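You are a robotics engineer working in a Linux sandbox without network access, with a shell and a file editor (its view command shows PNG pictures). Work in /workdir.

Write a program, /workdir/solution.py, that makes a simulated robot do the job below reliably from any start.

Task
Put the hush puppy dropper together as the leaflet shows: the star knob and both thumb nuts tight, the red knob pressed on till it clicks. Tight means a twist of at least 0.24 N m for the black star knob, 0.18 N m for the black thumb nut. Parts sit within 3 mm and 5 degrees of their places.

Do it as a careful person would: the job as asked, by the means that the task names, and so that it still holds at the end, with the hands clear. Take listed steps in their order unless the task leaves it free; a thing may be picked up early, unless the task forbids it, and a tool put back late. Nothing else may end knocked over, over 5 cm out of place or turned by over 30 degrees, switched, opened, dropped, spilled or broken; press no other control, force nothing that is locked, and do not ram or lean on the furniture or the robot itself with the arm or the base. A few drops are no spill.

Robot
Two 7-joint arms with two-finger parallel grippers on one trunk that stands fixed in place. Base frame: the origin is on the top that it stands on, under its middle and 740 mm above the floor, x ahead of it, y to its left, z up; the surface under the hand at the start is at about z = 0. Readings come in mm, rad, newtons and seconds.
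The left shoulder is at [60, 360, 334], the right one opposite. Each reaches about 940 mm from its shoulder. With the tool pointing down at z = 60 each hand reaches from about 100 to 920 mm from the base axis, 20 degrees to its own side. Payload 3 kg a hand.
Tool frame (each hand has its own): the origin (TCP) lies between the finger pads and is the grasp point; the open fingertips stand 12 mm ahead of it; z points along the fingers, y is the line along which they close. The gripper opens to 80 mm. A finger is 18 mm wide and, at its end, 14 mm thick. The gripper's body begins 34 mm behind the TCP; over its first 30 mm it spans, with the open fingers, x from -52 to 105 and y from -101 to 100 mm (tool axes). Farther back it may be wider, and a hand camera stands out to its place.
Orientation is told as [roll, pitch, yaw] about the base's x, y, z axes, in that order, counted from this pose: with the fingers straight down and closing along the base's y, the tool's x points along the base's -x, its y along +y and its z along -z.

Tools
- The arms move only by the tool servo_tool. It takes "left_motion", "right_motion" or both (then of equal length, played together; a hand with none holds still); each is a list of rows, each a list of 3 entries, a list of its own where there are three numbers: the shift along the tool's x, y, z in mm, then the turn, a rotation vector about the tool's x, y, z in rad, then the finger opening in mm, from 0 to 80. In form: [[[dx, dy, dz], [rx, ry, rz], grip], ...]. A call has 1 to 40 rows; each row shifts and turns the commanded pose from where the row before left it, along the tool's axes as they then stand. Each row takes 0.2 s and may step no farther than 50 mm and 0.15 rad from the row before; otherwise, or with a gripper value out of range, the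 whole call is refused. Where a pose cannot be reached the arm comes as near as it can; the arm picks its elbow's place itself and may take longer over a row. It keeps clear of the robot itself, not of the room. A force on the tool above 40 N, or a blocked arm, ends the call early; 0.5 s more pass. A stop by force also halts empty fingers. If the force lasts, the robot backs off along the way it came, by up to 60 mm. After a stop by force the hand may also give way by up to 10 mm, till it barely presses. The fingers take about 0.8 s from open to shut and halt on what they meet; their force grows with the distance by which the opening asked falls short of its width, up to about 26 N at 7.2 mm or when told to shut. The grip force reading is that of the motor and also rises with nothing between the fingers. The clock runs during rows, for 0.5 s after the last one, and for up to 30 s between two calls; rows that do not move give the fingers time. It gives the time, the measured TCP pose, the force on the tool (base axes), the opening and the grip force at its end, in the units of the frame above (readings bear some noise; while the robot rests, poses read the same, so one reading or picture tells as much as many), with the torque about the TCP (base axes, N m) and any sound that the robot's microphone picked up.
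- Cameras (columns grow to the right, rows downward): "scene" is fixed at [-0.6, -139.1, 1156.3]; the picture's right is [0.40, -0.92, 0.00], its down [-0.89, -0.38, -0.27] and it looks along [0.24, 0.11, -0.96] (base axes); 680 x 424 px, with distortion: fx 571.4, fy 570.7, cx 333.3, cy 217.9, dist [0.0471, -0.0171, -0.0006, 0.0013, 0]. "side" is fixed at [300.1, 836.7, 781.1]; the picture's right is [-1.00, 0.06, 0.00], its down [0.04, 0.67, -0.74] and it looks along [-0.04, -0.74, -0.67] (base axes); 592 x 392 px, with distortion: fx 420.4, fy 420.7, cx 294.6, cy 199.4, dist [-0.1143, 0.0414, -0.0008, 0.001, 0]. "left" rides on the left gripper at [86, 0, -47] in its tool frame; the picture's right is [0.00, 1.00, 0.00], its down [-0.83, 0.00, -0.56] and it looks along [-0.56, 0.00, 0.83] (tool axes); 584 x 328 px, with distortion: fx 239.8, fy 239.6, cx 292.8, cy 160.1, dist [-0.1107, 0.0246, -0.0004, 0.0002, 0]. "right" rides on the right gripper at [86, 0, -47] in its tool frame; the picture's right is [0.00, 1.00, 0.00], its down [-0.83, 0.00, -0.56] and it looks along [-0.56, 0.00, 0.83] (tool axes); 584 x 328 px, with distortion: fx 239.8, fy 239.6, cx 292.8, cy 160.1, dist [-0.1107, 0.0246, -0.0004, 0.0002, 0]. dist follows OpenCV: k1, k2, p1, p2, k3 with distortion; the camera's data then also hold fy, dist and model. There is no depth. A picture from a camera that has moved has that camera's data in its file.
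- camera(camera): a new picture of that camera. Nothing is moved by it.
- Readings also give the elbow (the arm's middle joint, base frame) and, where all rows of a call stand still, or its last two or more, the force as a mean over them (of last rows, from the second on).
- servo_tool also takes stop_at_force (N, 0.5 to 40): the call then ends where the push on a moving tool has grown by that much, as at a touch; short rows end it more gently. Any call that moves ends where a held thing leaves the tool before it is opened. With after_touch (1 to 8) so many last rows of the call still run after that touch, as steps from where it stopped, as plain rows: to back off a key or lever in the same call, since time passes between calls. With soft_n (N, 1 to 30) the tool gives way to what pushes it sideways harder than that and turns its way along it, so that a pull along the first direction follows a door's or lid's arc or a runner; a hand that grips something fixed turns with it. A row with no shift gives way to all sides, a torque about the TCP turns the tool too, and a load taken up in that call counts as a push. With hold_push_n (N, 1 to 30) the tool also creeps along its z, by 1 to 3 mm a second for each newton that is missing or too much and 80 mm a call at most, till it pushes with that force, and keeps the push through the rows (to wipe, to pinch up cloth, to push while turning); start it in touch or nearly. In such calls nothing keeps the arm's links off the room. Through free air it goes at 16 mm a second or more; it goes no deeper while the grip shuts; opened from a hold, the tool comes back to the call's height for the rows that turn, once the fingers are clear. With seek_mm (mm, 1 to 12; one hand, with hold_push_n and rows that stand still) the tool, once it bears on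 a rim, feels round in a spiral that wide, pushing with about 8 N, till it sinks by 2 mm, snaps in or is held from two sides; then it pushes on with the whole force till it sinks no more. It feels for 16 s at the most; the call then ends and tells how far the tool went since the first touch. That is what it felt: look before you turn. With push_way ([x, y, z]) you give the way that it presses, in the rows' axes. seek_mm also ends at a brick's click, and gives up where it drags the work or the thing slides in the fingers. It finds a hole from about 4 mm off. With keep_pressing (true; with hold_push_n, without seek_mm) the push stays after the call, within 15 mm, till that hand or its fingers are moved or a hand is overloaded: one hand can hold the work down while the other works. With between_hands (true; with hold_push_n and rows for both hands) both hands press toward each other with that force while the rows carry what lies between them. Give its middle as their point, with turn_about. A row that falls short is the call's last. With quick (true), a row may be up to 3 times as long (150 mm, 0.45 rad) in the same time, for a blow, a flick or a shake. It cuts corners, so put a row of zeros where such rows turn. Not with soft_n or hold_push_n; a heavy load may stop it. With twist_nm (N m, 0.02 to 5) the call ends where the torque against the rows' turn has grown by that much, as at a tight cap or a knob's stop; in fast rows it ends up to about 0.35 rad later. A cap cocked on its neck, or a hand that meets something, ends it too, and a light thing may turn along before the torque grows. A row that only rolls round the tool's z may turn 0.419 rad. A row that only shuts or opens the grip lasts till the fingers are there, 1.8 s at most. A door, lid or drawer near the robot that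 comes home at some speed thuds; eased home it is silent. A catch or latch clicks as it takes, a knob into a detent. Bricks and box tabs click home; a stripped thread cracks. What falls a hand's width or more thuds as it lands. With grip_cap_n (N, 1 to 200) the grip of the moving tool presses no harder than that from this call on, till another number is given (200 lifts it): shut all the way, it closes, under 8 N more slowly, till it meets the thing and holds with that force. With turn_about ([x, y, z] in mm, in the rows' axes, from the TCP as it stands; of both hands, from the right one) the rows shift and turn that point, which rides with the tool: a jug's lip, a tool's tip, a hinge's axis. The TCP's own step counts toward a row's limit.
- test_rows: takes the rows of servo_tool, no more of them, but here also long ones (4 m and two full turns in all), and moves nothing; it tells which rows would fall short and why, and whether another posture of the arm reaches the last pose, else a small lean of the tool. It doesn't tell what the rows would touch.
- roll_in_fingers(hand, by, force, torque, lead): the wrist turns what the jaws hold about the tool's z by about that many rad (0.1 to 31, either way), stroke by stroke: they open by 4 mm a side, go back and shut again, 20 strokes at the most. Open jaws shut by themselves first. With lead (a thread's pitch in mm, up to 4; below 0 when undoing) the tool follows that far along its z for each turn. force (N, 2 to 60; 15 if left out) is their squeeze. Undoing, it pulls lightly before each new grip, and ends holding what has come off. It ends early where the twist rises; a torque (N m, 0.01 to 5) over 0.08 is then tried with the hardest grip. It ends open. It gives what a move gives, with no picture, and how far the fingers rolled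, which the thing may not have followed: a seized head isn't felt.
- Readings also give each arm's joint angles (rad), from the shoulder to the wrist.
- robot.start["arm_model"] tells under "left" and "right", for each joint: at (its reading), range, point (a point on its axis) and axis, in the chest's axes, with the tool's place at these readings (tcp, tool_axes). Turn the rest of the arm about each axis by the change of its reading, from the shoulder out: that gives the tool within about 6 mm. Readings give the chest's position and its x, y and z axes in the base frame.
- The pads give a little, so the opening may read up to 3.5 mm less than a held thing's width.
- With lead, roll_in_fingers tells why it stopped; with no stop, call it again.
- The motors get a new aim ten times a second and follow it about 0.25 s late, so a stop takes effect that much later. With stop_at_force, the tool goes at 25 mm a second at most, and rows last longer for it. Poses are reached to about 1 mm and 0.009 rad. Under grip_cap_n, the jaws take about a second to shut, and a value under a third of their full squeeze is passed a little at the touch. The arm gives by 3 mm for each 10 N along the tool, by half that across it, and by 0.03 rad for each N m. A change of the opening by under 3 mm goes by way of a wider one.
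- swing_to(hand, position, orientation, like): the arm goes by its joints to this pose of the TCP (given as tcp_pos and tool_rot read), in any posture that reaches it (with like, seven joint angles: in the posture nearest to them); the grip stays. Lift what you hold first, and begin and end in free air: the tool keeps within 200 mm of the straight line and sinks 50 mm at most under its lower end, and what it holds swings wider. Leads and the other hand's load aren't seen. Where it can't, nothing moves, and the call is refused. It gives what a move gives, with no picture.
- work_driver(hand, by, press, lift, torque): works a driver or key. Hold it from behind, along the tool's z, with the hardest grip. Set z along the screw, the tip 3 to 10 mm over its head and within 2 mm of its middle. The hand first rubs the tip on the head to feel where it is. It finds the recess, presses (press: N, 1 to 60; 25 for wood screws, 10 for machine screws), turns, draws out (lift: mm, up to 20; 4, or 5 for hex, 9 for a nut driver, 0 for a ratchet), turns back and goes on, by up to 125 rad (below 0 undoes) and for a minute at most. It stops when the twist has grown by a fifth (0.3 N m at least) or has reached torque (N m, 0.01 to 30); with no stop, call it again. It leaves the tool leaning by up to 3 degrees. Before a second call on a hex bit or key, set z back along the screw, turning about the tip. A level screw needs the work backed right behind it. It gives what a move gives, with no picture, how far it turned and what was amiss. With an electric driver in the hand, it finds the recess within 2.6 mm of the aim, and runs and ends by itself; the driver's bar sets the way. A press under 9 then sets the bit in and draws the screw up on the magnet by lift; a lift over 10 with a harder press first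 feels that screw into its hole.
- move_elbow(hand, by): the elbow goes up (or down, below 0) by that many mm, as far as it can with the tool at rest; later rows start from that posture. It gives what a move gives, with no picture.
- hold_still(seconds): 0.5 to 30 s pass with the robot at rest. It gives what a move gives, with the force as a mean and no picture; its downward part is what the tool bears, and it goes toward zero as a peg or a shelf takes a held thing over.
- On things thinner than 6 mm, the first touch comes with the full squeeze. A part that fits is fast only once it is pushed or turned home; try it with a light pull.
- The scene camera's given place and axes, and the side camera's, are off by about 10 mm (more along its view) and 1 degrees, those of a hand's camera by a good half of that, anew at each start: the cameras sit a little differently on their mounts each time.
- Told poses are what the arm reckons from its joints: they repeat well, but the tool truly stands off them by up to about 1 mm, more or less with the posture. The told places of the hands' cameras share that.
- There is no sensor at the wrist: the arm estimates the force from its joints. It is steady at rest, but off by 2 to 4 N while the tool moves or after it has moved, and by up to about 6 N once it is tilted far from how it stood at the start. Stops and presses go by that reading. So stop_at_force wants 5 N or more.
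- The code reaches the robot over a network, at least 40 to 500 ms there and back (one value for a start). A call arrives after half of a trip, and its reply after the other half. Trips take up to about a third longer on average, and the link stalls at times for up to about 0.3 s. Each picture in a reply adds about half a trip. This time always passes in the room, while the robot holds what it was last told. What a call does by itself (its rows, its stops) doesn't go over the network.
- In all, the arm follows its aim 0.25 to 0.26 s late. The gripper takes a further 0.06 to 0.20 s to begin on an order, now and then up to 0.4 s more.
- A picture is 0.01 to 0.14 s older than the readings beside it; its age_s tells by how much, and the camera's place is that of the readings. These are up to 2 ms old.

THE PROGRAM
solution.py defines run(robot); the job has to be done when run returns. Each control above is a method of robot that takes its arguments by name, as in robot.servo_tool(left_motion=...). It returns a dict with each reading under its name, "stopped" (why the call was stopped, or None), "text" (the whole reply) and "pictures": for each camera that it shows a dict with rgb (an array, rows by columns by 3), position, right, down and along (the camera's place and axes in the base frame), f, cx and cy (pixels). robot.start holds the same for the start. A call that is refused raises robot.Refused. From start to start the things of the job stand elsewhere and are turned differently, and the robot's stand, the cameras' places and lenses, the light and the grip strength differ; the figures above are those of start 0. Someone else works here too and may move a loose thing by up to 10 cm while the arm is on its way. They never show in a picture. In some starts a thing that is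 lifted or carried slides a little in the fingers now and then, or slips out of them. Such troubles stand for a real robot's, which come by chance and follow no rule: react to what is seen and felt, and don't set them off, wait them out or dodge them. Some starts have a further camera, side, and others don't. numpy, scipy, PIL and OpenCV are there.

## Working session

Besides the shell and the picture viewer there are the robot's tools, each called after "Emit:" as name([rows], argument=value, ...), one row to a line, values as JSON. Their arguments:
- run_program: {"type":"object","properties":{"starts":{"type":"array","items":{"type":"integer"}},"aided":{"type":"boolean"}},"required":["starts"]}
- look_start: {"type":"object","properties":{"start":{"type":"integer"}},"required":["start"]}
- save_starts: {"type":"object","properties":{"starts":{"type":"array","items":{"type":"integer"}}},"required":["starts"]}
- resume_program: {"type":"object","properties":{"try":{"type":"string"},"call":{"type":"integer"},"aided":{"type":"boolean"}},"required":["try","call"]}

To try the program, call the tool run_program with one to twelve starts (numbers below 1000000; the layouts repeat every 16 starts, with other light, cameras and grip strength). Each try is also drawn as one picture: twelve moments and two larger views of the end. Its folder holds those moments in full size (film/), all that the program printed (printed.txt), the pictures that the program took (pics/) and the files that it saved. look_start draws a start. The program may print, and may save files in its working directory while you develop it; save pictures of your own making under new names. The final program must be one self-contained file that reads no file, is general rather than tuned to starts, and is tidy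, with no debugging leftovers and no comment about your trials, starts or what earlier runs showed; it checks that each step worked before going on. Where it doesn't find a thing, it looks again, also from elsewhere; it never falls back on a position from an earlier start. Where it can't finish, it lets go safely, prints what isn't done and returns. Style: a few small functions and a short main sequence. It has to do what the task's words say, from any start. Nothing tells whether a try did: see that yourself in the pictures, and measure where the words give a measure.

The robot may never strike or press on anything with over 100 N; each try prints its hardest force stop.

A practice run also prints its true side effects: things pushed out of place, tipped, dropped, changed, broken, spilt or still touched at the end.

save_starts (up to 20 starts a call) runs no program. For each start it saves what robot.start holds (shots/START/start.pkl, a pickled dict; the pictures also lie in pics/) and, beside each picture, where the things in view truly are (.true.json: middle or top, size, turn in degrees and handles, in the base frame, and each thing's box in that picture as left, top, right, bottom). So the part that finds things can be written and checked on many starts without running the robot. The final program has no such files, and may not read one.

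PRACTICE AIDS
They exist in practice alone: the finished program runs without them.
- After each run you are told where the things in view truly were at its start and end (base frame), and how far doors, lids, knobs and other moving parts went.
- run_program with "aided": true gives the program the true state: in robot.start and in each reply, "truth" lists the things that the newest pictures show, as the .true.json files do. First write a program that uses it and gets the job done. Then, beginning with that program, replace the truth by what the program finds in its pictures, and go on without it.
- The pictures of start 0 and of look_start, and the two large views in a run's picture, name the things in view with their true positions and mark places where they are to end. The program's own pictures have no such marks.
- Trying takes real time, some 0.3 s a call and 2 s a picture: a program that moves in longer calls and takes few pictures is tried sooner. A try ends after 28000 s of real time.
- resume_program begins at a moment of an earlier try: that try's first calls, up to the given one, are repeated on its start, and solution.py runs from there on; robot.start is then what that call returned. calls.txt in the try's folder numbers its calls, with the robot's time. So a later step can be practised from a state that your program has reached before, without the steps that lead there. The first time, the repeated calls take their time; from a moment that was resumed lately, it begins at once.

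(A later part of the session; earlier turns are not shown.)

```bash
cd /workdir && ls src dev runs | head -120 && cat src/70_work.py
```

```text
dev:
L
M6_0.pkl
M6_1.pkl
P
S
X6.pkl
all.sh
base0.py
cal0.py
detail.py
dims.py
e1.py
e2.py
e3.py
e4.py
e5.py
ed.py
fake.py
kin0.py
lib.py
loadset.pkl
loadset.py
logp.py
m1.py
mc.py
mc.sh
mc2.py
mont.py
old
oracle.py
oracle2.py
plan.py
slips.py
spy.py
sq.pkl
state.py
t1.py
t10.py
t11.py
t12.py
t13.py
t14.py
t15.py
t16.py
t17.py
t18.py
t19.py
t2.py
t20.py
t21.py
t22.py
t3.py
t30.py
t31.py
t32.py
t33.py
t34.py
t4.py
t40.py
t41.py
t42.py
t43.py
t44.py
t45.py
t46.py
t47.py
t48.py
t49.py
t5.py
t50.py
t51.py
t52.py
t53.py
t54.py
t55.py
t6.py
t60.py
t61.py
t62.py
t63.py
t64.py
t65.py
t66.py
t7.py
t70.py
t71.py
t8.py
t80.py
t81.py
t82.py
t83.py
t9.py
t90.py
t91.py
t92.py
t93.py
t94.py
truth.py
why.py
x_opt.py
x_oracle.py
x_probe3.py
x_ring.py
x_roll.py
x_sq.py

runs:
003_start0
004_start13
004_start7
005_start13
006_start13
007_start0
007_start1
007_start11
007_start12
007_start13
007_start15
007_start3

# ---------------------------------------------------------------- the work

def view_pose(x, y, heading, slant, distance=390):
    """The tool pose from which the camera looks at a place on the table, slanted towards the heading."""
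    pose = turn(heading * Z) @ turn((0.6 - slant) * Y) @ DOWN
    return shift((x, y, 0) - apply(pose @ MOUNT, distance * Z)) @ pose


SURVEY = {
    "left": [(330, 480, 0, 0), (320, 560, 1.3, 0.35), (330, 250, 0.9, 0.3), (450, 150, -0.3, 0.5),
             (400, 480, -0.7, 0.3), (400, 400, -1.6, 0), (200, 100, -1, 0), (230, 150, -2.8, 0.6)],
    "right": [(330, -360, 0, 0), (410, -360, -1, 0.38), (475, -80, 0.3, 0.5), (450, -250, 1.6, 0),
              (200, 0, 1, 0), (280, 230, 1.6, 0.45), (310, -150, 2.8, 0.6)],
}

# A part goes to a place in the frame of the part that bears it. It enters the assembly at one height
# above that place and is let go at another, from which it falls, is screwed down or is pressed home.
Step = namedtuple("Step", "kind bearer place entry release")
STEPS = [
    Step("cup", "stand", (0, 0, 16), 5, 0),
    Step("arm", "stand", (0, 0, 88), 16, 0),
    Step("star knob", "stand", (0, 105, 104), 13, 8),
    Step("nozzle", "arm", (0, 0, -18), 34, 0),
    Step("ring", "nozzle", (0, 0, 42), 14, 15),
    Step("hopper", "arm", (0, 0, 29), 15, 0),
    Step("plunger", "hopper", (0, 0, -12), 75, 0),
    Step("spring", "plunger", (0, 0, 60), 68, 8),
    Step("bridge", "hopper", (0, 0, 80), 37, 0),
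    Step("thumb nut", "hopper", (69, 0, 90), 13, 5),
    Step("thumb nut", "hopper", (-69, 0, 90), 13, 5),
    Step("red knob", "bridge", (0, 0, 24), 12, 1),
]
# A thread's pitch, the hand's height over the seat and its stroke, and the twist in N m that counts as tight.
Thread = namedtuple("Thread", "pitch height stroke twist")
THREADS = {"star knob": Thread(1.5, 24, 1.2 * np.pi, 0.24), "thumb nut": Thread(1.0, 18, 4 / 3 * np.pi, 0.18)}
TRIES = 16


class Workshop:
    """The robot at work."""

    def __init__(self, robot):
        readings = dict(robot.start)
        self.arms, self.room = [Arm(robot, side, readings) for side in ("left", "right")], Room()
        self.planner = Planner(self.arms, self.room)
        self.travel, self.random = self.planner.travel, np.random.default_rng(0)
        self.step, self.taken_at, self.doubted = STEPS[0], None, []

    def tour(self, arm):
        """An arm's pictures of the table; once its camera is calibrated, from a little elsewhere each time."""
        views, scatter = [], np.multiply((25, 25, 0.2, 0.05), arm.mount is not MOUNT)
        for aim in SURVEY[arm.side]:
            poses = np.array([view_pose(*self.random.normal(aim, share * scatter)) for share in (1, 1, 1, 0)])
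            costs = self.planner.reaching(arm, poses)
            try:
                self.travel(arm, poses[costs <= costs[-1] + 0.1][0])
                views.append(arm.look())
            except Setback as setback:
                print(f"A view was left out: {setback}")
        return views

    def survey(self):
        """Looks over the whole table and finds the parts that are still needed."""
        room, views = self.room, []
        for arm in self.arms:
            seen = self.tour(arm)
            if arm.mount is MOUNT:
                arm.mount, arm.cast = calibrate(seen), colour_cast(seen)
                print("mount", arm.side, arm.mount[:3, 3], arm.cast.round(2).tolist()); keep("mount", arm.side, arm.mount)  # dev
            views += [View(view.picture, view.tool, view.opening, arm.mount, arm.cast) for view in seen]
        self.follow_stand(views)
        earlier, room.loose = room.loose, []
        self.find_missing(views, earlier)
        for part in earlier:
            if self.lacking(part.kind) and not overlap(part, room.things()):
                room.loose.append(part)
        self.add_pegs()
        room.chart(views)

    def lacking(self, kind):
        needed = ["stand"] + [step.kind for step in STEPS]
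        return needed.count(kind) - sum(part.kind == kind for part in self.room.things())

    def follow_stand(self, views):
        """Moves the assembly if it is not seen where it was, but clearly elsewhere."""
        seated = self.room.seated
        if seated and support(seated, views) < 0.3:
            changes = [stand.pose @ inverse(seated[0].pose) for _, stand in find("stand", views, [])]
            options = [(support([part.moved(change) for part in seated], views), change) for change in changes]
            print("follow stand", support(seated, views), [(round(s, 2), c[:3, 3]) for s, c in ranked(options)[:1]])  # dev
            move(seated, ranked([(0.38, np.eye(4)), *options])[0][1])

    def find_missing(self, views, earlier=()):
        """Adds the best match for each part that is lacking; one that has led nowhere before comes last."""
        room = self.room
        chances = np.where(room.once_bare == room.once_bare.any(), 1, 0.3)
        for kind in [kind for kind in LOOKS for _ in range(self.lacking(kind))]:
            matches = find(kind, views, room.loose + room.seated, [*earlier, *self.doubted[-1:]], chances)
            matches += [(0.8 * score, part) for score, part in self.find_on_seat(kind, views, room.seated)]
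            least, options = LOOKS[kind].sure * (0.62 if kind == self.step.kind else 0.72), []
            for score, part in matches:
                score *= room.lookup(chances, part.centre) ** 0.2
                doubts = sum(other.kind == kind and norm(other.centre - part.centre) < 25 for other in self.doubted)
                options += [(score * 0.85 ** doubts, part)] if score > least else []
            for score, part in ranked(options)[:1]:
                print("found", kind, "%.2f" % score, versus(part))  # dev
                (room.seated if kind == "stand" else room.loose).append(part)

    def doubt(self, part):
        self.room.loose.remove(part)
        self.doubted.append(part)

    def find_on_seat(self, kind, views, others):
        """Poses on or just over its place that the part now being fitted could have, each with its likeness."""
        if kind != self.step.kind or not self.room.seated:
            return []
        seats = [self.seat(self.step, height) for height in {0, self.step.release}]
        turns = angles(20)[:4] if kind == "star knob" else [0]
        parts = [settle(Part(kind, seat @ turn(angle * Z)), views, others) for seat, angle in product(seats, turns)]
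        return [(likeness(part, views, others), part) for part in parts if self.sits(part, self.step.release)]

    def sits(self, part, height):
        """Whether this is the part being fitted and on its place, or not much more than this height above it."""
        seats = self.seat(self.step) @ spins(part.kind)
        x, y, z = part.centre - apply(seats[norm(seats - part.pose, axis=(1, 2)).argmin()], part.shape.centre)
        highest = 3.5 + height * (part.kind != "ring")
        return part.kind == self.step.kind and np.hypot(x, y) < 4 and -4 < z < highest and lean(part.pose) < 0.17

    def add_pegs(self):
        """The yellow pegs hardly show on their board, so they are placed by the parts that sit on them."""
        origins = {part.kind: part.pose[:3, 3] for part in self.room.loose}
        if not self.room.fixtures and {"ring", "plunger"} <= set(origins):
            x, y, _ = origins["plunger"] - origins["ring"]
            if abs(np.hypot(x, y) - np.hypot(85, 80)) < 5:
                heading = np.arctan2(y, x) - np.arctan2(80, 85)
                self.room.fixtures.append(Part("pegs", shift((*origins["ring"][:2], 8)) @ turn(heading * Z)))

    def next_step(self, kind):
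        return [step for step in STEPS if step.kind == kind][sum(part.kind == kind for part in self.room.seated)]

    def bearer(self, step):
        return next((part for part in self.room.seated if part.kind == step.bearer), None)

    def seat(self, step, height=0):
        base = self.bearer(step).pose if self.bearer(step) else self.seat(self.next_step(step.bearer))
        return base @ shift(step.place + height * Z)

    def look_round(self, arm, spread, count=2):
        """So many pictures from places round the hand's pose, and a last one from the pose itself."""
        home, views = arm.pose, []
        sideways = unit(home[:3, 1] * (1, 1, 0))
        for way in (sideways, -sideways, np.cross(sideways, Z), np.cross(Z, sideways)):
            goal = shift(spread * (way + 0.3 * Z)) @ home
            if len(views) < count and self.planner.is_free(arm, goal):
                arm.glide(goal)
                views.append(arm.look())
        arm.glide(home)
        return views + [arm.look()]

    def measure_loose(self, part, views, others):
        """The part fitted to close views. The coils of a lying spring do not tell its height, but the floor does."""
        part = settle(part, views, others, (10, 6, 4, 3, 2))
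        if lean(part.pose) > 0.1 or likeness(part, views, others) < 0.85 * LOOKS[part.kind].sure:
            spot = np.array([*part.centre[:2], part.skin[:, 2].min() - 8])
            rivals = match(part.kind, spot, LOOKS[part.kind].rests, views, others)
            _, part = ranked([(likeness(part, views, others) + 0.07, part), *rivals])[0]
        flat = self.room.grounded(part)
        if part.kind == "spring" and abs(part.pose[2, 2]) < 0.1 and part.centre[2] < flat.centre[2] + 3:
            return flat.moved(fit([flat], views, (15, 15, 1e-3, 1e-4, 1e-4, 0.5), others))
        return part

    def approach(self, step, avoid):
        """Brings a hand close to a loose part and measures it there; gives it and, if it needs one, a plan."""
        for tolerance in (1.5, 2.5, 4, 6):
            if not any(part.kind == step.kind for part in self.room.loose):
                self.survey()
            part = next((part for part in self.room.loose if part.kind == step.kind), None)
            if part is None:
                raise Setback(f"the {step.kind} is not to be seen")
            if self.sits(part, step.release):
                return part, None
            plan = self.planner.choose(part, self.seat(step, step.release), avoid)
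            if not plan.cost < BLOCKED:
                self.doubt(part)
                raise Setback(f"no hand can get at the {part.kind}")
            avoid.append(plan)
            plan.arm.opening = 80.0
            self.travel(plan.arm, plan.pose @ plan.grasp @ shift(-STAND_OFF * Z))
            views, others = self.look_round(plan.arm, 60, 3), self.room.things(part)
            seen = self.measure_loose(Part(part.kind, plan.pose), views, others)
            print("seen", part.kind, "%.2f" % likeness(seen, views, others), seen.centre - part.centre, versus(seen)); keep("seen", seen.kind, seen.pose)  # dev
            if likeness(seen, views, others) < 0.65 * LOOKS[part.kind].sure:
                self.doubt(part)
                self.find_missing(views)
            else:
                moved, part.pose = norm(seen.skin - Part(part.kind, plan.pose).skin, axis=1).max(), seen.pose
                if moved < (6 if plan.cost < 6 else tolerance):
                    return part, plan
            avoid.pop()
        raise Setback(f"the {step.kind} is not where it seemed to be")

    def take_hold(self, part, plan):
        arm, tool = plan.arm, self.planner.grasp_pose(plan, part)
        arm.straddle(plan.hold, tool)
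        arm.shut()
        print("gripped", arm.width, arm.reading("grasp_force"), arm.reading("ft_force"))  # dev
        arm.load = part.moved(shift(-(inverse(arm.pose) @ tool)[1, 3] * Y) @ inverse(arm.pose))
        self.room.loose.remove(part)
        self.taken_at, arm.readings["sounds"] = part.pose, ""

    def let_go(self, arm):
        """Opens the fingers and backs off."""
        if arm.load:
            self.room.loose.insert(0, arm.load.moved(arm.pose))
        arm.load = None
        arm.grip(arm.hold.opening)
        arm.hold = None
        arm.glide(arm.pose @ shift(-np.clip(CEILING - arm.pose[2, 3], 0, STAND_OFF) * Z), step=12)
        arm.opening = 80.0

    def put_down(self, arm):
        """Sets the held part on a free spot from which it can be fitted."""
        step = self.next_step(arm.load.kind)
        target = self.planner.best_rest(arm, self.seat(step, step.release), self.taken_at)
        self.travel(arm, shift(50 * Z) @ target @ inverse(arm.load.pose))
        arm.measure_load(arm.look())
        arm.glide(shift(20 * Z) @ target @ inverse(arm.load.pose), step=10)
        arm.feel(shift(-4 * Z) @ target @ inverse(arm.load.pose), 5)
        self.let_go(arm)
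        if target is not self.taken_at:
            self.room.loose[0] = self.room.grounded(toppled(self.room.loose[0]))

    def free_hands(self):
        for arm in self.arms:
            if arm.load:
                self.put_down(arm)
            elif arm.hold:
                self.let_go(arm)

    def adjust(self, parts, views, slack, reaches=(4, 3, 2)):
        """Corrects the poses of parts that move as one."""
        change = fit(parts, views, slack, [other for other in self.room.things() if other not in parts], reaches)
        print("  adjust", parts[0].kind, len(parts), apply(change, parts[-1].centre) - parts[-1].centre, "%.2f" % support([p.moved(change) for p in parts], views, [other for other in self.room.things() if other not in parts]), versus(parts[0].moved(change)))  # dev
        move(parts, change)

    def measure_assembly(self, step, views):
        """Measures the whole assembly, then the part that bears this step, as the parts have some play."""
        seated = self.room.seated
        move(seated, shift(-seated[0].pose[2, 3] * Z))
        self.adjust(seated, views, (5, 5, 1e-3, 1e-4, 1e-4, 0.05), (8, 5, 4))
        self.adjust(seated, views, (2, 2, 0.5, 1e-4, 1e-4, 0.02), (3, 2))
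        self.follow_stand(views)
        slack = (2, 2, 0.3, 0.05, 0.05, 1e-4) if step.bearer == "plunger" else (0.7, 0.7, 0.2, 1e-4, 1e-4, 0.01)
        self.adjust([self.bearer(step)], views, slack)
        keep("assembly", [(p.kind, p.pose) for p in self.room.seated])  # dev

    def insert(self, arm, step):
        """Lowers the held part onto its place."""
        seat = self.seat(step, step.release)
        [cost], [target] = self.planner.seating(arm, arm.hold, inverse(arm.load.pose)[None], seat)
        if not cost < BLOCKED:
            raise Setback(f"the {step.kind} cannot be seated as it is held")

        def above(height):
            return self.seat(step, height) @ inverse(seat) @ target @ inverse(arm.load.pose)

        def is_in():
            print("felt", (arm.pose - above(0))[:3, 3], arm.reading("ft_force"))  # dev
            return (arm.pose - above(step.release))[2, 3] < 4.5

        self.travel(arm, above(step.entry + 40))
        # The part's place between the pads is known least well along them, so later attempts aim to either side.
        for aside in shift(np.outer((0, 0, 2, -2), np.cross(arm.pose[:3, 1], Z))):
            views = self.look_round(arm, 45)
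            arm.measure_load(views[-1])
            self.measure_assembly(step, views)
            arm.glide(aside @ above(step.entry + 14), step=15)
            arm.glide(aside @ above(step.entry + 6), step=4)
            arm.feel(aside @ above(step.release - 3))
            if not is_in():
                arm.push(10, seek_mm=3)
            if is_in():
                return
            arm.glide(shift((above(step.entry + 40) - arm.pose)[2, 3] * Z) @ arm.pose, step=8)
        raise Setback(f"the {step.kind} does not go in")

    def inspect(self, arm, step, part, height=0):
        """Looks whether a part sits on its place, or at most at this height above it."""
        views, others = self.look_round(arm, 50), self.room.things(part)
        self.measure_assembly(step, views)
        seen = settle(part, views, others)
        matches = [(likeness(seen, views, others), seen)] + self.find_on_seat(part.kind, views, others)
        score, seen = max(matches, key=lambda found: found[0] + 0.05 * self.sits(found[1], height))
        part.pose = seen.pose
        print("seated", part.kind, (part.pose - self.seat(step))[:3, 3], "%.2f" % score, versus(part)); keep("seated", part.kind, part.pose)  # dev
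        return score > 0.45 * LOOKS[part.kind].sure and self.sits(part, height)

    def lift(self, part, plan):
        self.take_hold(part, plan)
        plan.arm.glide(shift(50 * Z) @ plan.arm.pose, step=10)
        plan.arm.measure_load(plan.arm.look())

    def make_room(self, step, avoid):
        """Moves a part away that this step's part would shut in; tells whether there was none."""
        coming = Part(step.kind, self.seat(step))
        for part in self.room.loose:
            near = part.kind != step.kind and norm((part.centre - coming.centre)[:2]) < 220
            if near and self.planner.access(part, coming) > self.planner.access(part) + 2.5:
                print("make room", part.kind, part.centre)  # dev
                self.room.loose.sort(key=lambda other: other is not part)
                self.lift(*self.approach(self.next_step(part.kind), avoid))
                return False
        return True

    def place(self, step, avoid):
        """Takes the step's part one move nearer to its place; tells whether it is there."""
        part, plan = self.approach(step, avoid)
        if not plan:
            self.room.loose.remove(part)
            self.room.seated.append(part)
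            return True
        arm = plan.arm
        if part.kind == "ring" and any(norm(part.centre - pegs.pose[:3, 3]) < 15 for pegs in self.room.fixtures):
            # The peg inside the ring leaves the fingers only its very edge, so it is first moved to a level spot.
            way, landing = self.planner.short_hop(plan, part)
            self.take_hold(part, plan)
            avoid.pop()
            arm.glide(*way, step=10)
            arm.feel(landing, 5)
            self.let_go(arm)
            return False
        self.lift(part, plan)
        avoid.pop()
        if not plan.direct:
            return False
        self.insert(arm, step)
        self.let_go(arm)
        if not self.inspect(arm, step, self.room.loose[0], step.release):
            raise Setback(f"the {step.kind} does not sit right")
        self.room.seated.append(self.room.loose.pop(0))
        return True

    def tighten(self, step, avoid):
        """Screws the part that was placed last down, stroke by stroke, until it resists with the wanted twist."""
        part, thread, hold, seat = self.room.seated[-1], THREADS[step.kind], usual_hold(step.kind), self.seat(step)
        grasps = hold.grasps[0][hold.grasps[1] < 0.01]
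        grasps[:, 2, 3] = thread.height
        tools = shift(seat[:3, 3]) @ turn(turn_vector(part.pose) * Z) @ spins(part.kind) @ grasps[:, None]
        arm, start = self.planner.handiest(tools.reshape(-1, 4, 4), thread.stroke, avoid)
        axis, period, snug = apply(inverse(start), seat[:3, 3]), 2 * np.pi / len(spins(part.kind)), False
        # The reading of the twist is rough, so more is asked for than is needed; less so if the pads keep slipping.
        twist = thread.twist * np.interp(len(avoid), (1, 4), (1.9, 1.45))
        avoid.append((arm, start))
        arm.opening = hold.opening
        self.travel(arm, shift(40 * Z) @ start)
        arm.straddle(hold, start)
        [share] = self.planner.free_share(arm, arm.joints[None], thread.stroke)
        stroke = period * int(share * thread.stroke / period + 0.3)
        for _ in range(24):
            arm.shut()
            probe("shut", arm, part)  # dev
            if snug and arm.roll(1.0, thread.pitch, axis, 0.05, twist_nm=twist):
                probe("tight", arm, part)  # dev
                self.let_go(arm)
                return self.inspect(arm, step, part)
            snug = not snug and arm.roll(stroke, thread.pitch, axis, twist_nm=0.25)
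            probe(f"turn {bool(snug)}", arm, part)  # dev
            arm.grip(hold.opening)
            angle = (turn_vector(inverse(start) @ arm.pose)[2] + 1) % (2 * np.pi) - 1
            if not snug and angle < 0.9 - period / 2:
                raise Setback(f"the hand has no room to turn the {part.kind}")
            back = period * round(angle / period)
            arm.roll(-back, thread.pitch, axis)
            arm.glide(start @ turn((angle - back) * Z, axis))
        raise Setback(f"the {part.kind} does not get tight")

    def square_up(self, step):
        """Takes hold of the bridge and swings the arm, which has play on its peg, over the middle of the stand."""
        parts, hold, push = {part.kind: part for part in self.room.seated}, usual_hold("bridge"), 0
        stand, hopper, bridge = parts["stand"], parts["hopper"], self.bearer(step)
        swinging = [part for part in self.room.seated if part.kind not in ("stand", "cup", "star knob")]
        arm, tool = self.planner.handiest(bridge.pose @ spins("bridge") @ shift(13 * Z) @ DOWN)
        grasp = inverse(bridge.pose) @ tool
        self.travel(arm, shift(STAND_OFF * Z) @ tool)
        for tolerance in (1, 1.2, 1.5, 2, 3):
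            views = self.look_round(arm, 60)
            for group in ([stand], swinging):
                self.adjust(group, views, (5, 5, 1e-3, 1e-4, 1e-4, 0.05), (8, 5, 3, 2))
            self.adjust([hopper], views, (2, 2, 1e-3, 1e-4, 1e-4, 0.05), (3, 2, 2))
            offset = (inverse(stand.pose) @ hopper.pose)[0, 3]
            print("Q offset %.1f" % offset, truth_now())  # dev
            if abs(offset) < tolerance:
                return True
            # The parts give before the arm slides, so a push that was too short is followed by a longer one.
            push = offset + 0.5 * push * (push * offset > 0)
            swing = turn(-push / 105 * Z, apply(stand.pose, 105 * Y))
            arm.straddle(hold, bridge.pose @ grasp)
            arm.shut()
            # Turning a little too far at first takes up the play of the hopper on its pins.
            arm.glide(swing @ arm.pose @ turn(0.02 * np.sign(offset) * Z), swing @ arm.pose, step=0.5)
            self.let_go(arm)
            move(swinging, swing)
        return False

    def press_home(self, step):
        """Presses the knob down with the shut fingers, no harder than it takes to make it click."""
        part = self.room.seated[-1]
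        crown = (*part.centre[:2], self.seat(step, 50)[2, 3])
        arm, top = self.planner.handiest(shift(crown) @ spins(part.kind) @ DOWN)
        self.travel(arm, shift(45 * Z) @ top)
        arm.grip(0)
        arm.glide(shift(12 * Z) @ top, step=10)
        arm.feel(shift(-6 * Z) @ top, 8)
        probe(f"touch {arm.sounds}", arm, part)  # dev
        for force in (13, 19, 25):
            if not arm.heard_click():
                arm.push(force, 10)
                probe(f"press {force} {arm.sounds}", arm, part)  # dev
        arm.glide(shift(45 * Z) @ top, step=10)
        arm.opening = 80.0
        return self.inspect(arm, step, part) and arm.heard_click()

    def persist(self, action, step, *more):
        """Repeats an action until it has worked."""
        for _ in range(TRIES):
            try:
                self.free_hands()
                if action(step, *more):
                    return
            except Setback as setback:
                print(f"Setback with the {step.kind}: {setback}")
        raise Setback(f"the {step.kind} could not be fitted")

    def find_stand(self, _step):
        if not self.room.seated:
            self.survey()
        return bool(self.room.seated)

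    def assemble(self, step):
        self.step = step
        self.persist(self.find_stand, step)
        if step.kind in ("arm", "hopper"):
            self.persist(self.make_room, step, [])
        elif step.kind == "red knob":
            self.persist(self.square_up, step)
        self.persist(self.place, step, [])
        if step.kind in THREADS:
            self.persist(self.tighten, step, [])
        elif step.kind == "red knob":
            self.persist(self.press_home, step)

    def stand_clear(self):
        """Puts down what is still held and takes the hands away from the work."""
        try:
            self.free_hands()
            for arm in self.arms:
                self.planner.park(arm)
        except Setback as setback:
            print(f"The hands are not parked: {setback}")


def run(robot):
    workshop, to_do = Workshop(robot), list(STEPS)
    try:
        while to_do:
            workshop.assemble(to_do[0])
            to_do.pop(0)
        print("The dropper is assembled.")
    except Setback as setback:
        print(f"Stopped, as {setback}. Not done: {', '.join(step.kind for step in to_do)}.")
    workshop.stand_clear()
```

```bash
cd /workdir && cat src/40_find.py
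```

```text
# ---------------------------------------------------------------- finding

CELL = 5
TABLE = np.stack(np.meshgrid(np.arange(20, 780, CELL), np.arange(-640, 760, CELL), 0.0, indexing="ij"), -1)[:, :, 0]
FREE = (15, 15, 15, 0.5, 0.5, 0.5)
LEVEL = (15, 15, 15, 1e-4, 1e-4, 0.5)


def attitudes(leans, headings, spins=1):
    """Orientations: spun about the own axis, leant over by these degrees, and headed all round."""
    return [turn(Z * heading) @ turn(X * np.radians(degrees)) @ turn(Z * spin / 2)
            for degrees, heading, spin in product(leans, angles(headings), angles(spins))]


TUMBLED = attitudes([0, 180], 1) + attitudes([30, 150], 8) + attitudes([60, 90, 120], 14)

# A kind's colour, the height and size of its patch from above, the likeness of a sure match, its ways of resting.
Look = namedtuple("Look", "colour height size sure rests")
LOOKS = {
    "stand": Look("teal", 15, 45, 0.55, attitudes([0], 60)),
    "bridge": Look("teal", 18, 12, 0.7, attitudes([0], 72)[:36] + attitudes([90], 72)[:36]),
    "arm": Look("white", 20, 18, 0.6, attitudes([0, 168], 60)),
    "hopper": Look("steel", 70, 28, 0.5, attitudes([0], 48)[:24] + attitudes([62], 36) + attitudes([180], 48)[:24]),
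    "ring": Look("red", 14, 15, 0.62, attitudes([0], 1) + attitudes([30], 8)),
    "plunger": Look("red", 26, 9, 0.5, attitudes([0], 1) + attitudes([75, 93], 48)),
    "red knob": Look("red", 24, 10, 0.72, TUMBLED),
    "cup": Look("white", 22, 18, 0.72, TUMBLED),
    "nozzle": Look("white", 34, 14, 0.6, TUMBLED),
    "thumb nut": Look("black", 13, 8, 0.76, TUMBLED),
    "star knob": Look("black", 22, 11, 0.66, TUMBLED),
    "spring": Look("steel", 20, 6, 0.68, attitudes([0], 1) + attitudes([60], 14) + attitudes([90], 24)[:12]),
}


def top_view(views, colour, height, hidden_by=()):
    """The mean share of a colour over the table at this height."""
    total, count = np.zeros((2,) + TABLE.shape[:2])
    for view in views:
        pixels, shown = view.project(TABLE + height * Z), view.clear * (1 - view.cover(*hidden_by))
        total += sample(view.colours[colour] * shown, pixels) / 255
        count += sample(shown, pixels)
    return total / (count + 0.3)


def likely_spots(kind, views, known, rise, chances, count=8):
    """Places where a patch of the kind's colour and size lies amid bare table, raised from it by so much."""
    colour, height, size = LOOKS[kind][:3]
    # A part of another colour may lie on the stand's plate.
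    taken = [part.skin[part.skin[:, 2] > 18] if part.kind == "stand" and colour != "teal" else part.skin
             for part in known]
    share, bare = chances * top_view(views, colour, rise + height, taken), top_view(views, "ground", 4) > 0.6
    xx, xy, yy = (ndimage.gaussian_filter(share, size / CELL, order, mode="nearest") for order in ((2, 0), 1, (0, 2)))
    patches = -(xx + yy + np.hypot(xx - yy, 2 * xy)) * (size / CELL) ** 2
    patches *= ndimage.gaussian_filter(1.0 * bare, (20 + size) / CELL, mode="constant")
    peaks = (patches == ndimage.maximum_filter(patches, 5)) & (patches > 0.001)
    spots = TABLE[peaks][np.argsort(-patches[peaks])] + rise * Z
    for cloud in taken:
        spots = spots[cKDTree(cloud[:, :2]).query(spots[:, :2])[0] > 6]
    return spots[:count]


def rough_match(part, views):
    """The part shifted to where its edges and colour match the pictures best, with a score."""
    probes, best = [], np.zeros(3)
    for view in views:
        _, pixels, normals, weights = view.outline(part, most=100)
        if len(pixels):
            pick = np.searchsorted(weights.cumsum(), np.linspace(0.01, 0.99, 50) * weights.sum())
            layer = np.round(np.arctan2(normals[pick, 1], normals[pick, 0]) * 8 / np.pi) % 8
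            probes.append((view, pixels[pick] + np.outer(layer, (0, len(view.rgb))),
                           view.project(apply(part.pose, part.shape.skin[:25]))))
    for span, heights in ((np.linspace(-0.9, 0.9, 9 + 2 * int(part.shape.radius / 14)) * part.shape.radius, [8]),
                          (np.linspace(-5, 5, 5), [-8, 0, 8])):
        shifts = best + np.stack(np.meshgrid(span, span, heights), -1).reshape(-1, 3)
        scores = np.zeros(len(shifts))
        for view, edges, inside in probes:
            slide = view.project(part.centre + shifts) - view.project(part.centre)
            scores += sample(view.edge_maps, edges[:, None] + slide).mean(0)
            scores += sample(view.colours[LOOKS[part.kind].colour], inside[:, None] + slide).mean(0) / 2
        best = shifts[scores.argmax()]
    return scores.max(), part.moved(shift(best))


def isolation(part, views):
    """The share of bare table in a band round the part's outline."""
    shares = [np.zeros(1)]
    for view in views:
        inner, outer = (cv2.dilate(view.cover(part.skin), np.ones((size, size))) for size in (7, 17))
        shares.append(view.colours["ground"][(outer - inner) * view.clear > 0] / 255)
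    return np.concatenate(shares).mean()


def likeness(part, views, others=()):
    """How well the pictures show this part at this pose, by edges and colour (0 to 1)."""
    points, shares = part.skin[:150], [np.zeros(10)]
    if part.kind == "plunger":
        points = apply(part.pose, part.shape.skin[abs(part.shape.skin[:, 2] - 26) < 7])
    for view in views:
        shown = view.sees(points)
        for other in others:
            if other is not part:
                shown &= ~other.hides(points, view.eye)
        shares.append(sample(view.colours[LOOKS[part.kind].colour], view.project(points))[shown] / 255)
    edges = support([part], views, others)
    if part.kind == "spring":
        # It mirrors the wood, so its outline is faint on the bare table; lying alone there counts for it instead.
        edges += np.interp(isolation(part, views), (0.65, 0.85), (0, 0.2))
    return edges * min(0.3 + 1.4 * np.concatenate(shares).mean(), 1)


def skew(part):
    """By how much a part leans more than in the nearest way of resting on level ground."""
    lying = 75 if part.kind in ("star knob", "nozzle", "red knob") else 90
    return min(lean(part.pose) - np.radians((0, lying, 180)), key=abs)


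def settle(part, views, others=(), reaches=(6, 4, 3, 2, 2)):
    """The part fitted to the pictures; resting as on level ground unless they clearly show otherwise."""
    part = part.moved(fit([part], views, FREE, others, reaches))
    if abs(skew(part)) > 0.3:
        return part
    level = part.moved(turn(unit(np.cross(part.pose[:3, 2], Z)) * skew(part), part.centre))
    level = level.moved(fit([level], views, LEVEL, others, (3, 2)))
    return level if support([level], views, others) > support([part], views, others) - 0.06 else part


def overlap(part, others):
    return any(other.shape.contains(apply(inverse(other.pose), part.skin)).mean() > 0.15
               or part.shape.contains(apply(inverse(part.pose), other.skin)).mean() > 0.15 for other in others)


def rated(guesses, views, known):
    """The guesses fitted to the pictures, each with its likeness, as far as they can lie that way."""
    matches = []
    for guess in guesses:
        reach = guess.shape.radius + 20
        near = [part for part in known if norm(part.centre - guess.centre) < part.shape.radius + reach]
        part = settle(guess, views, near)
        if -5 < part.skin[:, 2].min() < 45 and not overlap(part, near):
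            matches.append((likeness(part, views, near) + 0.03 * (abs(skew(part)) < 0.01), part))
    return matches


def nearest_views(views, spot, known):
    """The best views of a spot: those in which no known part hides it, the nearest first."""
    views = [view for view in views if view.sees(spot[None])[0]]
    hidden = [any(part.hides(spot[None], view.eye)[0] for part in known) for view in views]
    return [views[index] for index in np.lexsort(([norm(view.eye - spot) for view in views], hidden))[:6]]


def match(kind, spot, rests, views, known):
    """Poses that a part of this kind could have if it lay on a spot, each with its likeness."""
    views, guesses = nearest_views(views, spot + LOOKS[kind].height * Z, known), []
    for part in [Part(kind, rest) for rest in rests if len(views) > 1]:
        patch = apply(part.pose, 26 * Z) if kind == "plunger" else part.centre
        guesses.append(rough_match(part.moved(shift(spot - (*patch[:2], part.skin[:, 2].min()))), views[:4]))
    return rated([part for _, part in ranked(guesses)[:1 + len(rests) // 20]], views, known)


def find(kind, views, known, earlier=(), chances=1):
    """What may be a part of this kind, besides the known ones: likeness and part, the best first.

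    Parts that were seen earlier are tried first; chances weights the cells of the table.
    """
    matches = [found for part in earlier if part.kind == kind
               for found in rated([part], nearest_views(views, part.centre, known), known)]
    for rise in (0, 20):
        for upright, spot in product((True, False), likely_spots(kind, views, known, rise, chances)):
            if any(score > LOOKS[kind].sure for score, _ in matches):
                return ranked(matches)
            rests = [rest for rest in LOOKS[kind].rests if (lean(rest) < 0.01) == upright]
            matches += match(kind, spot, rests, views, known)
    return ranked(matches)
```

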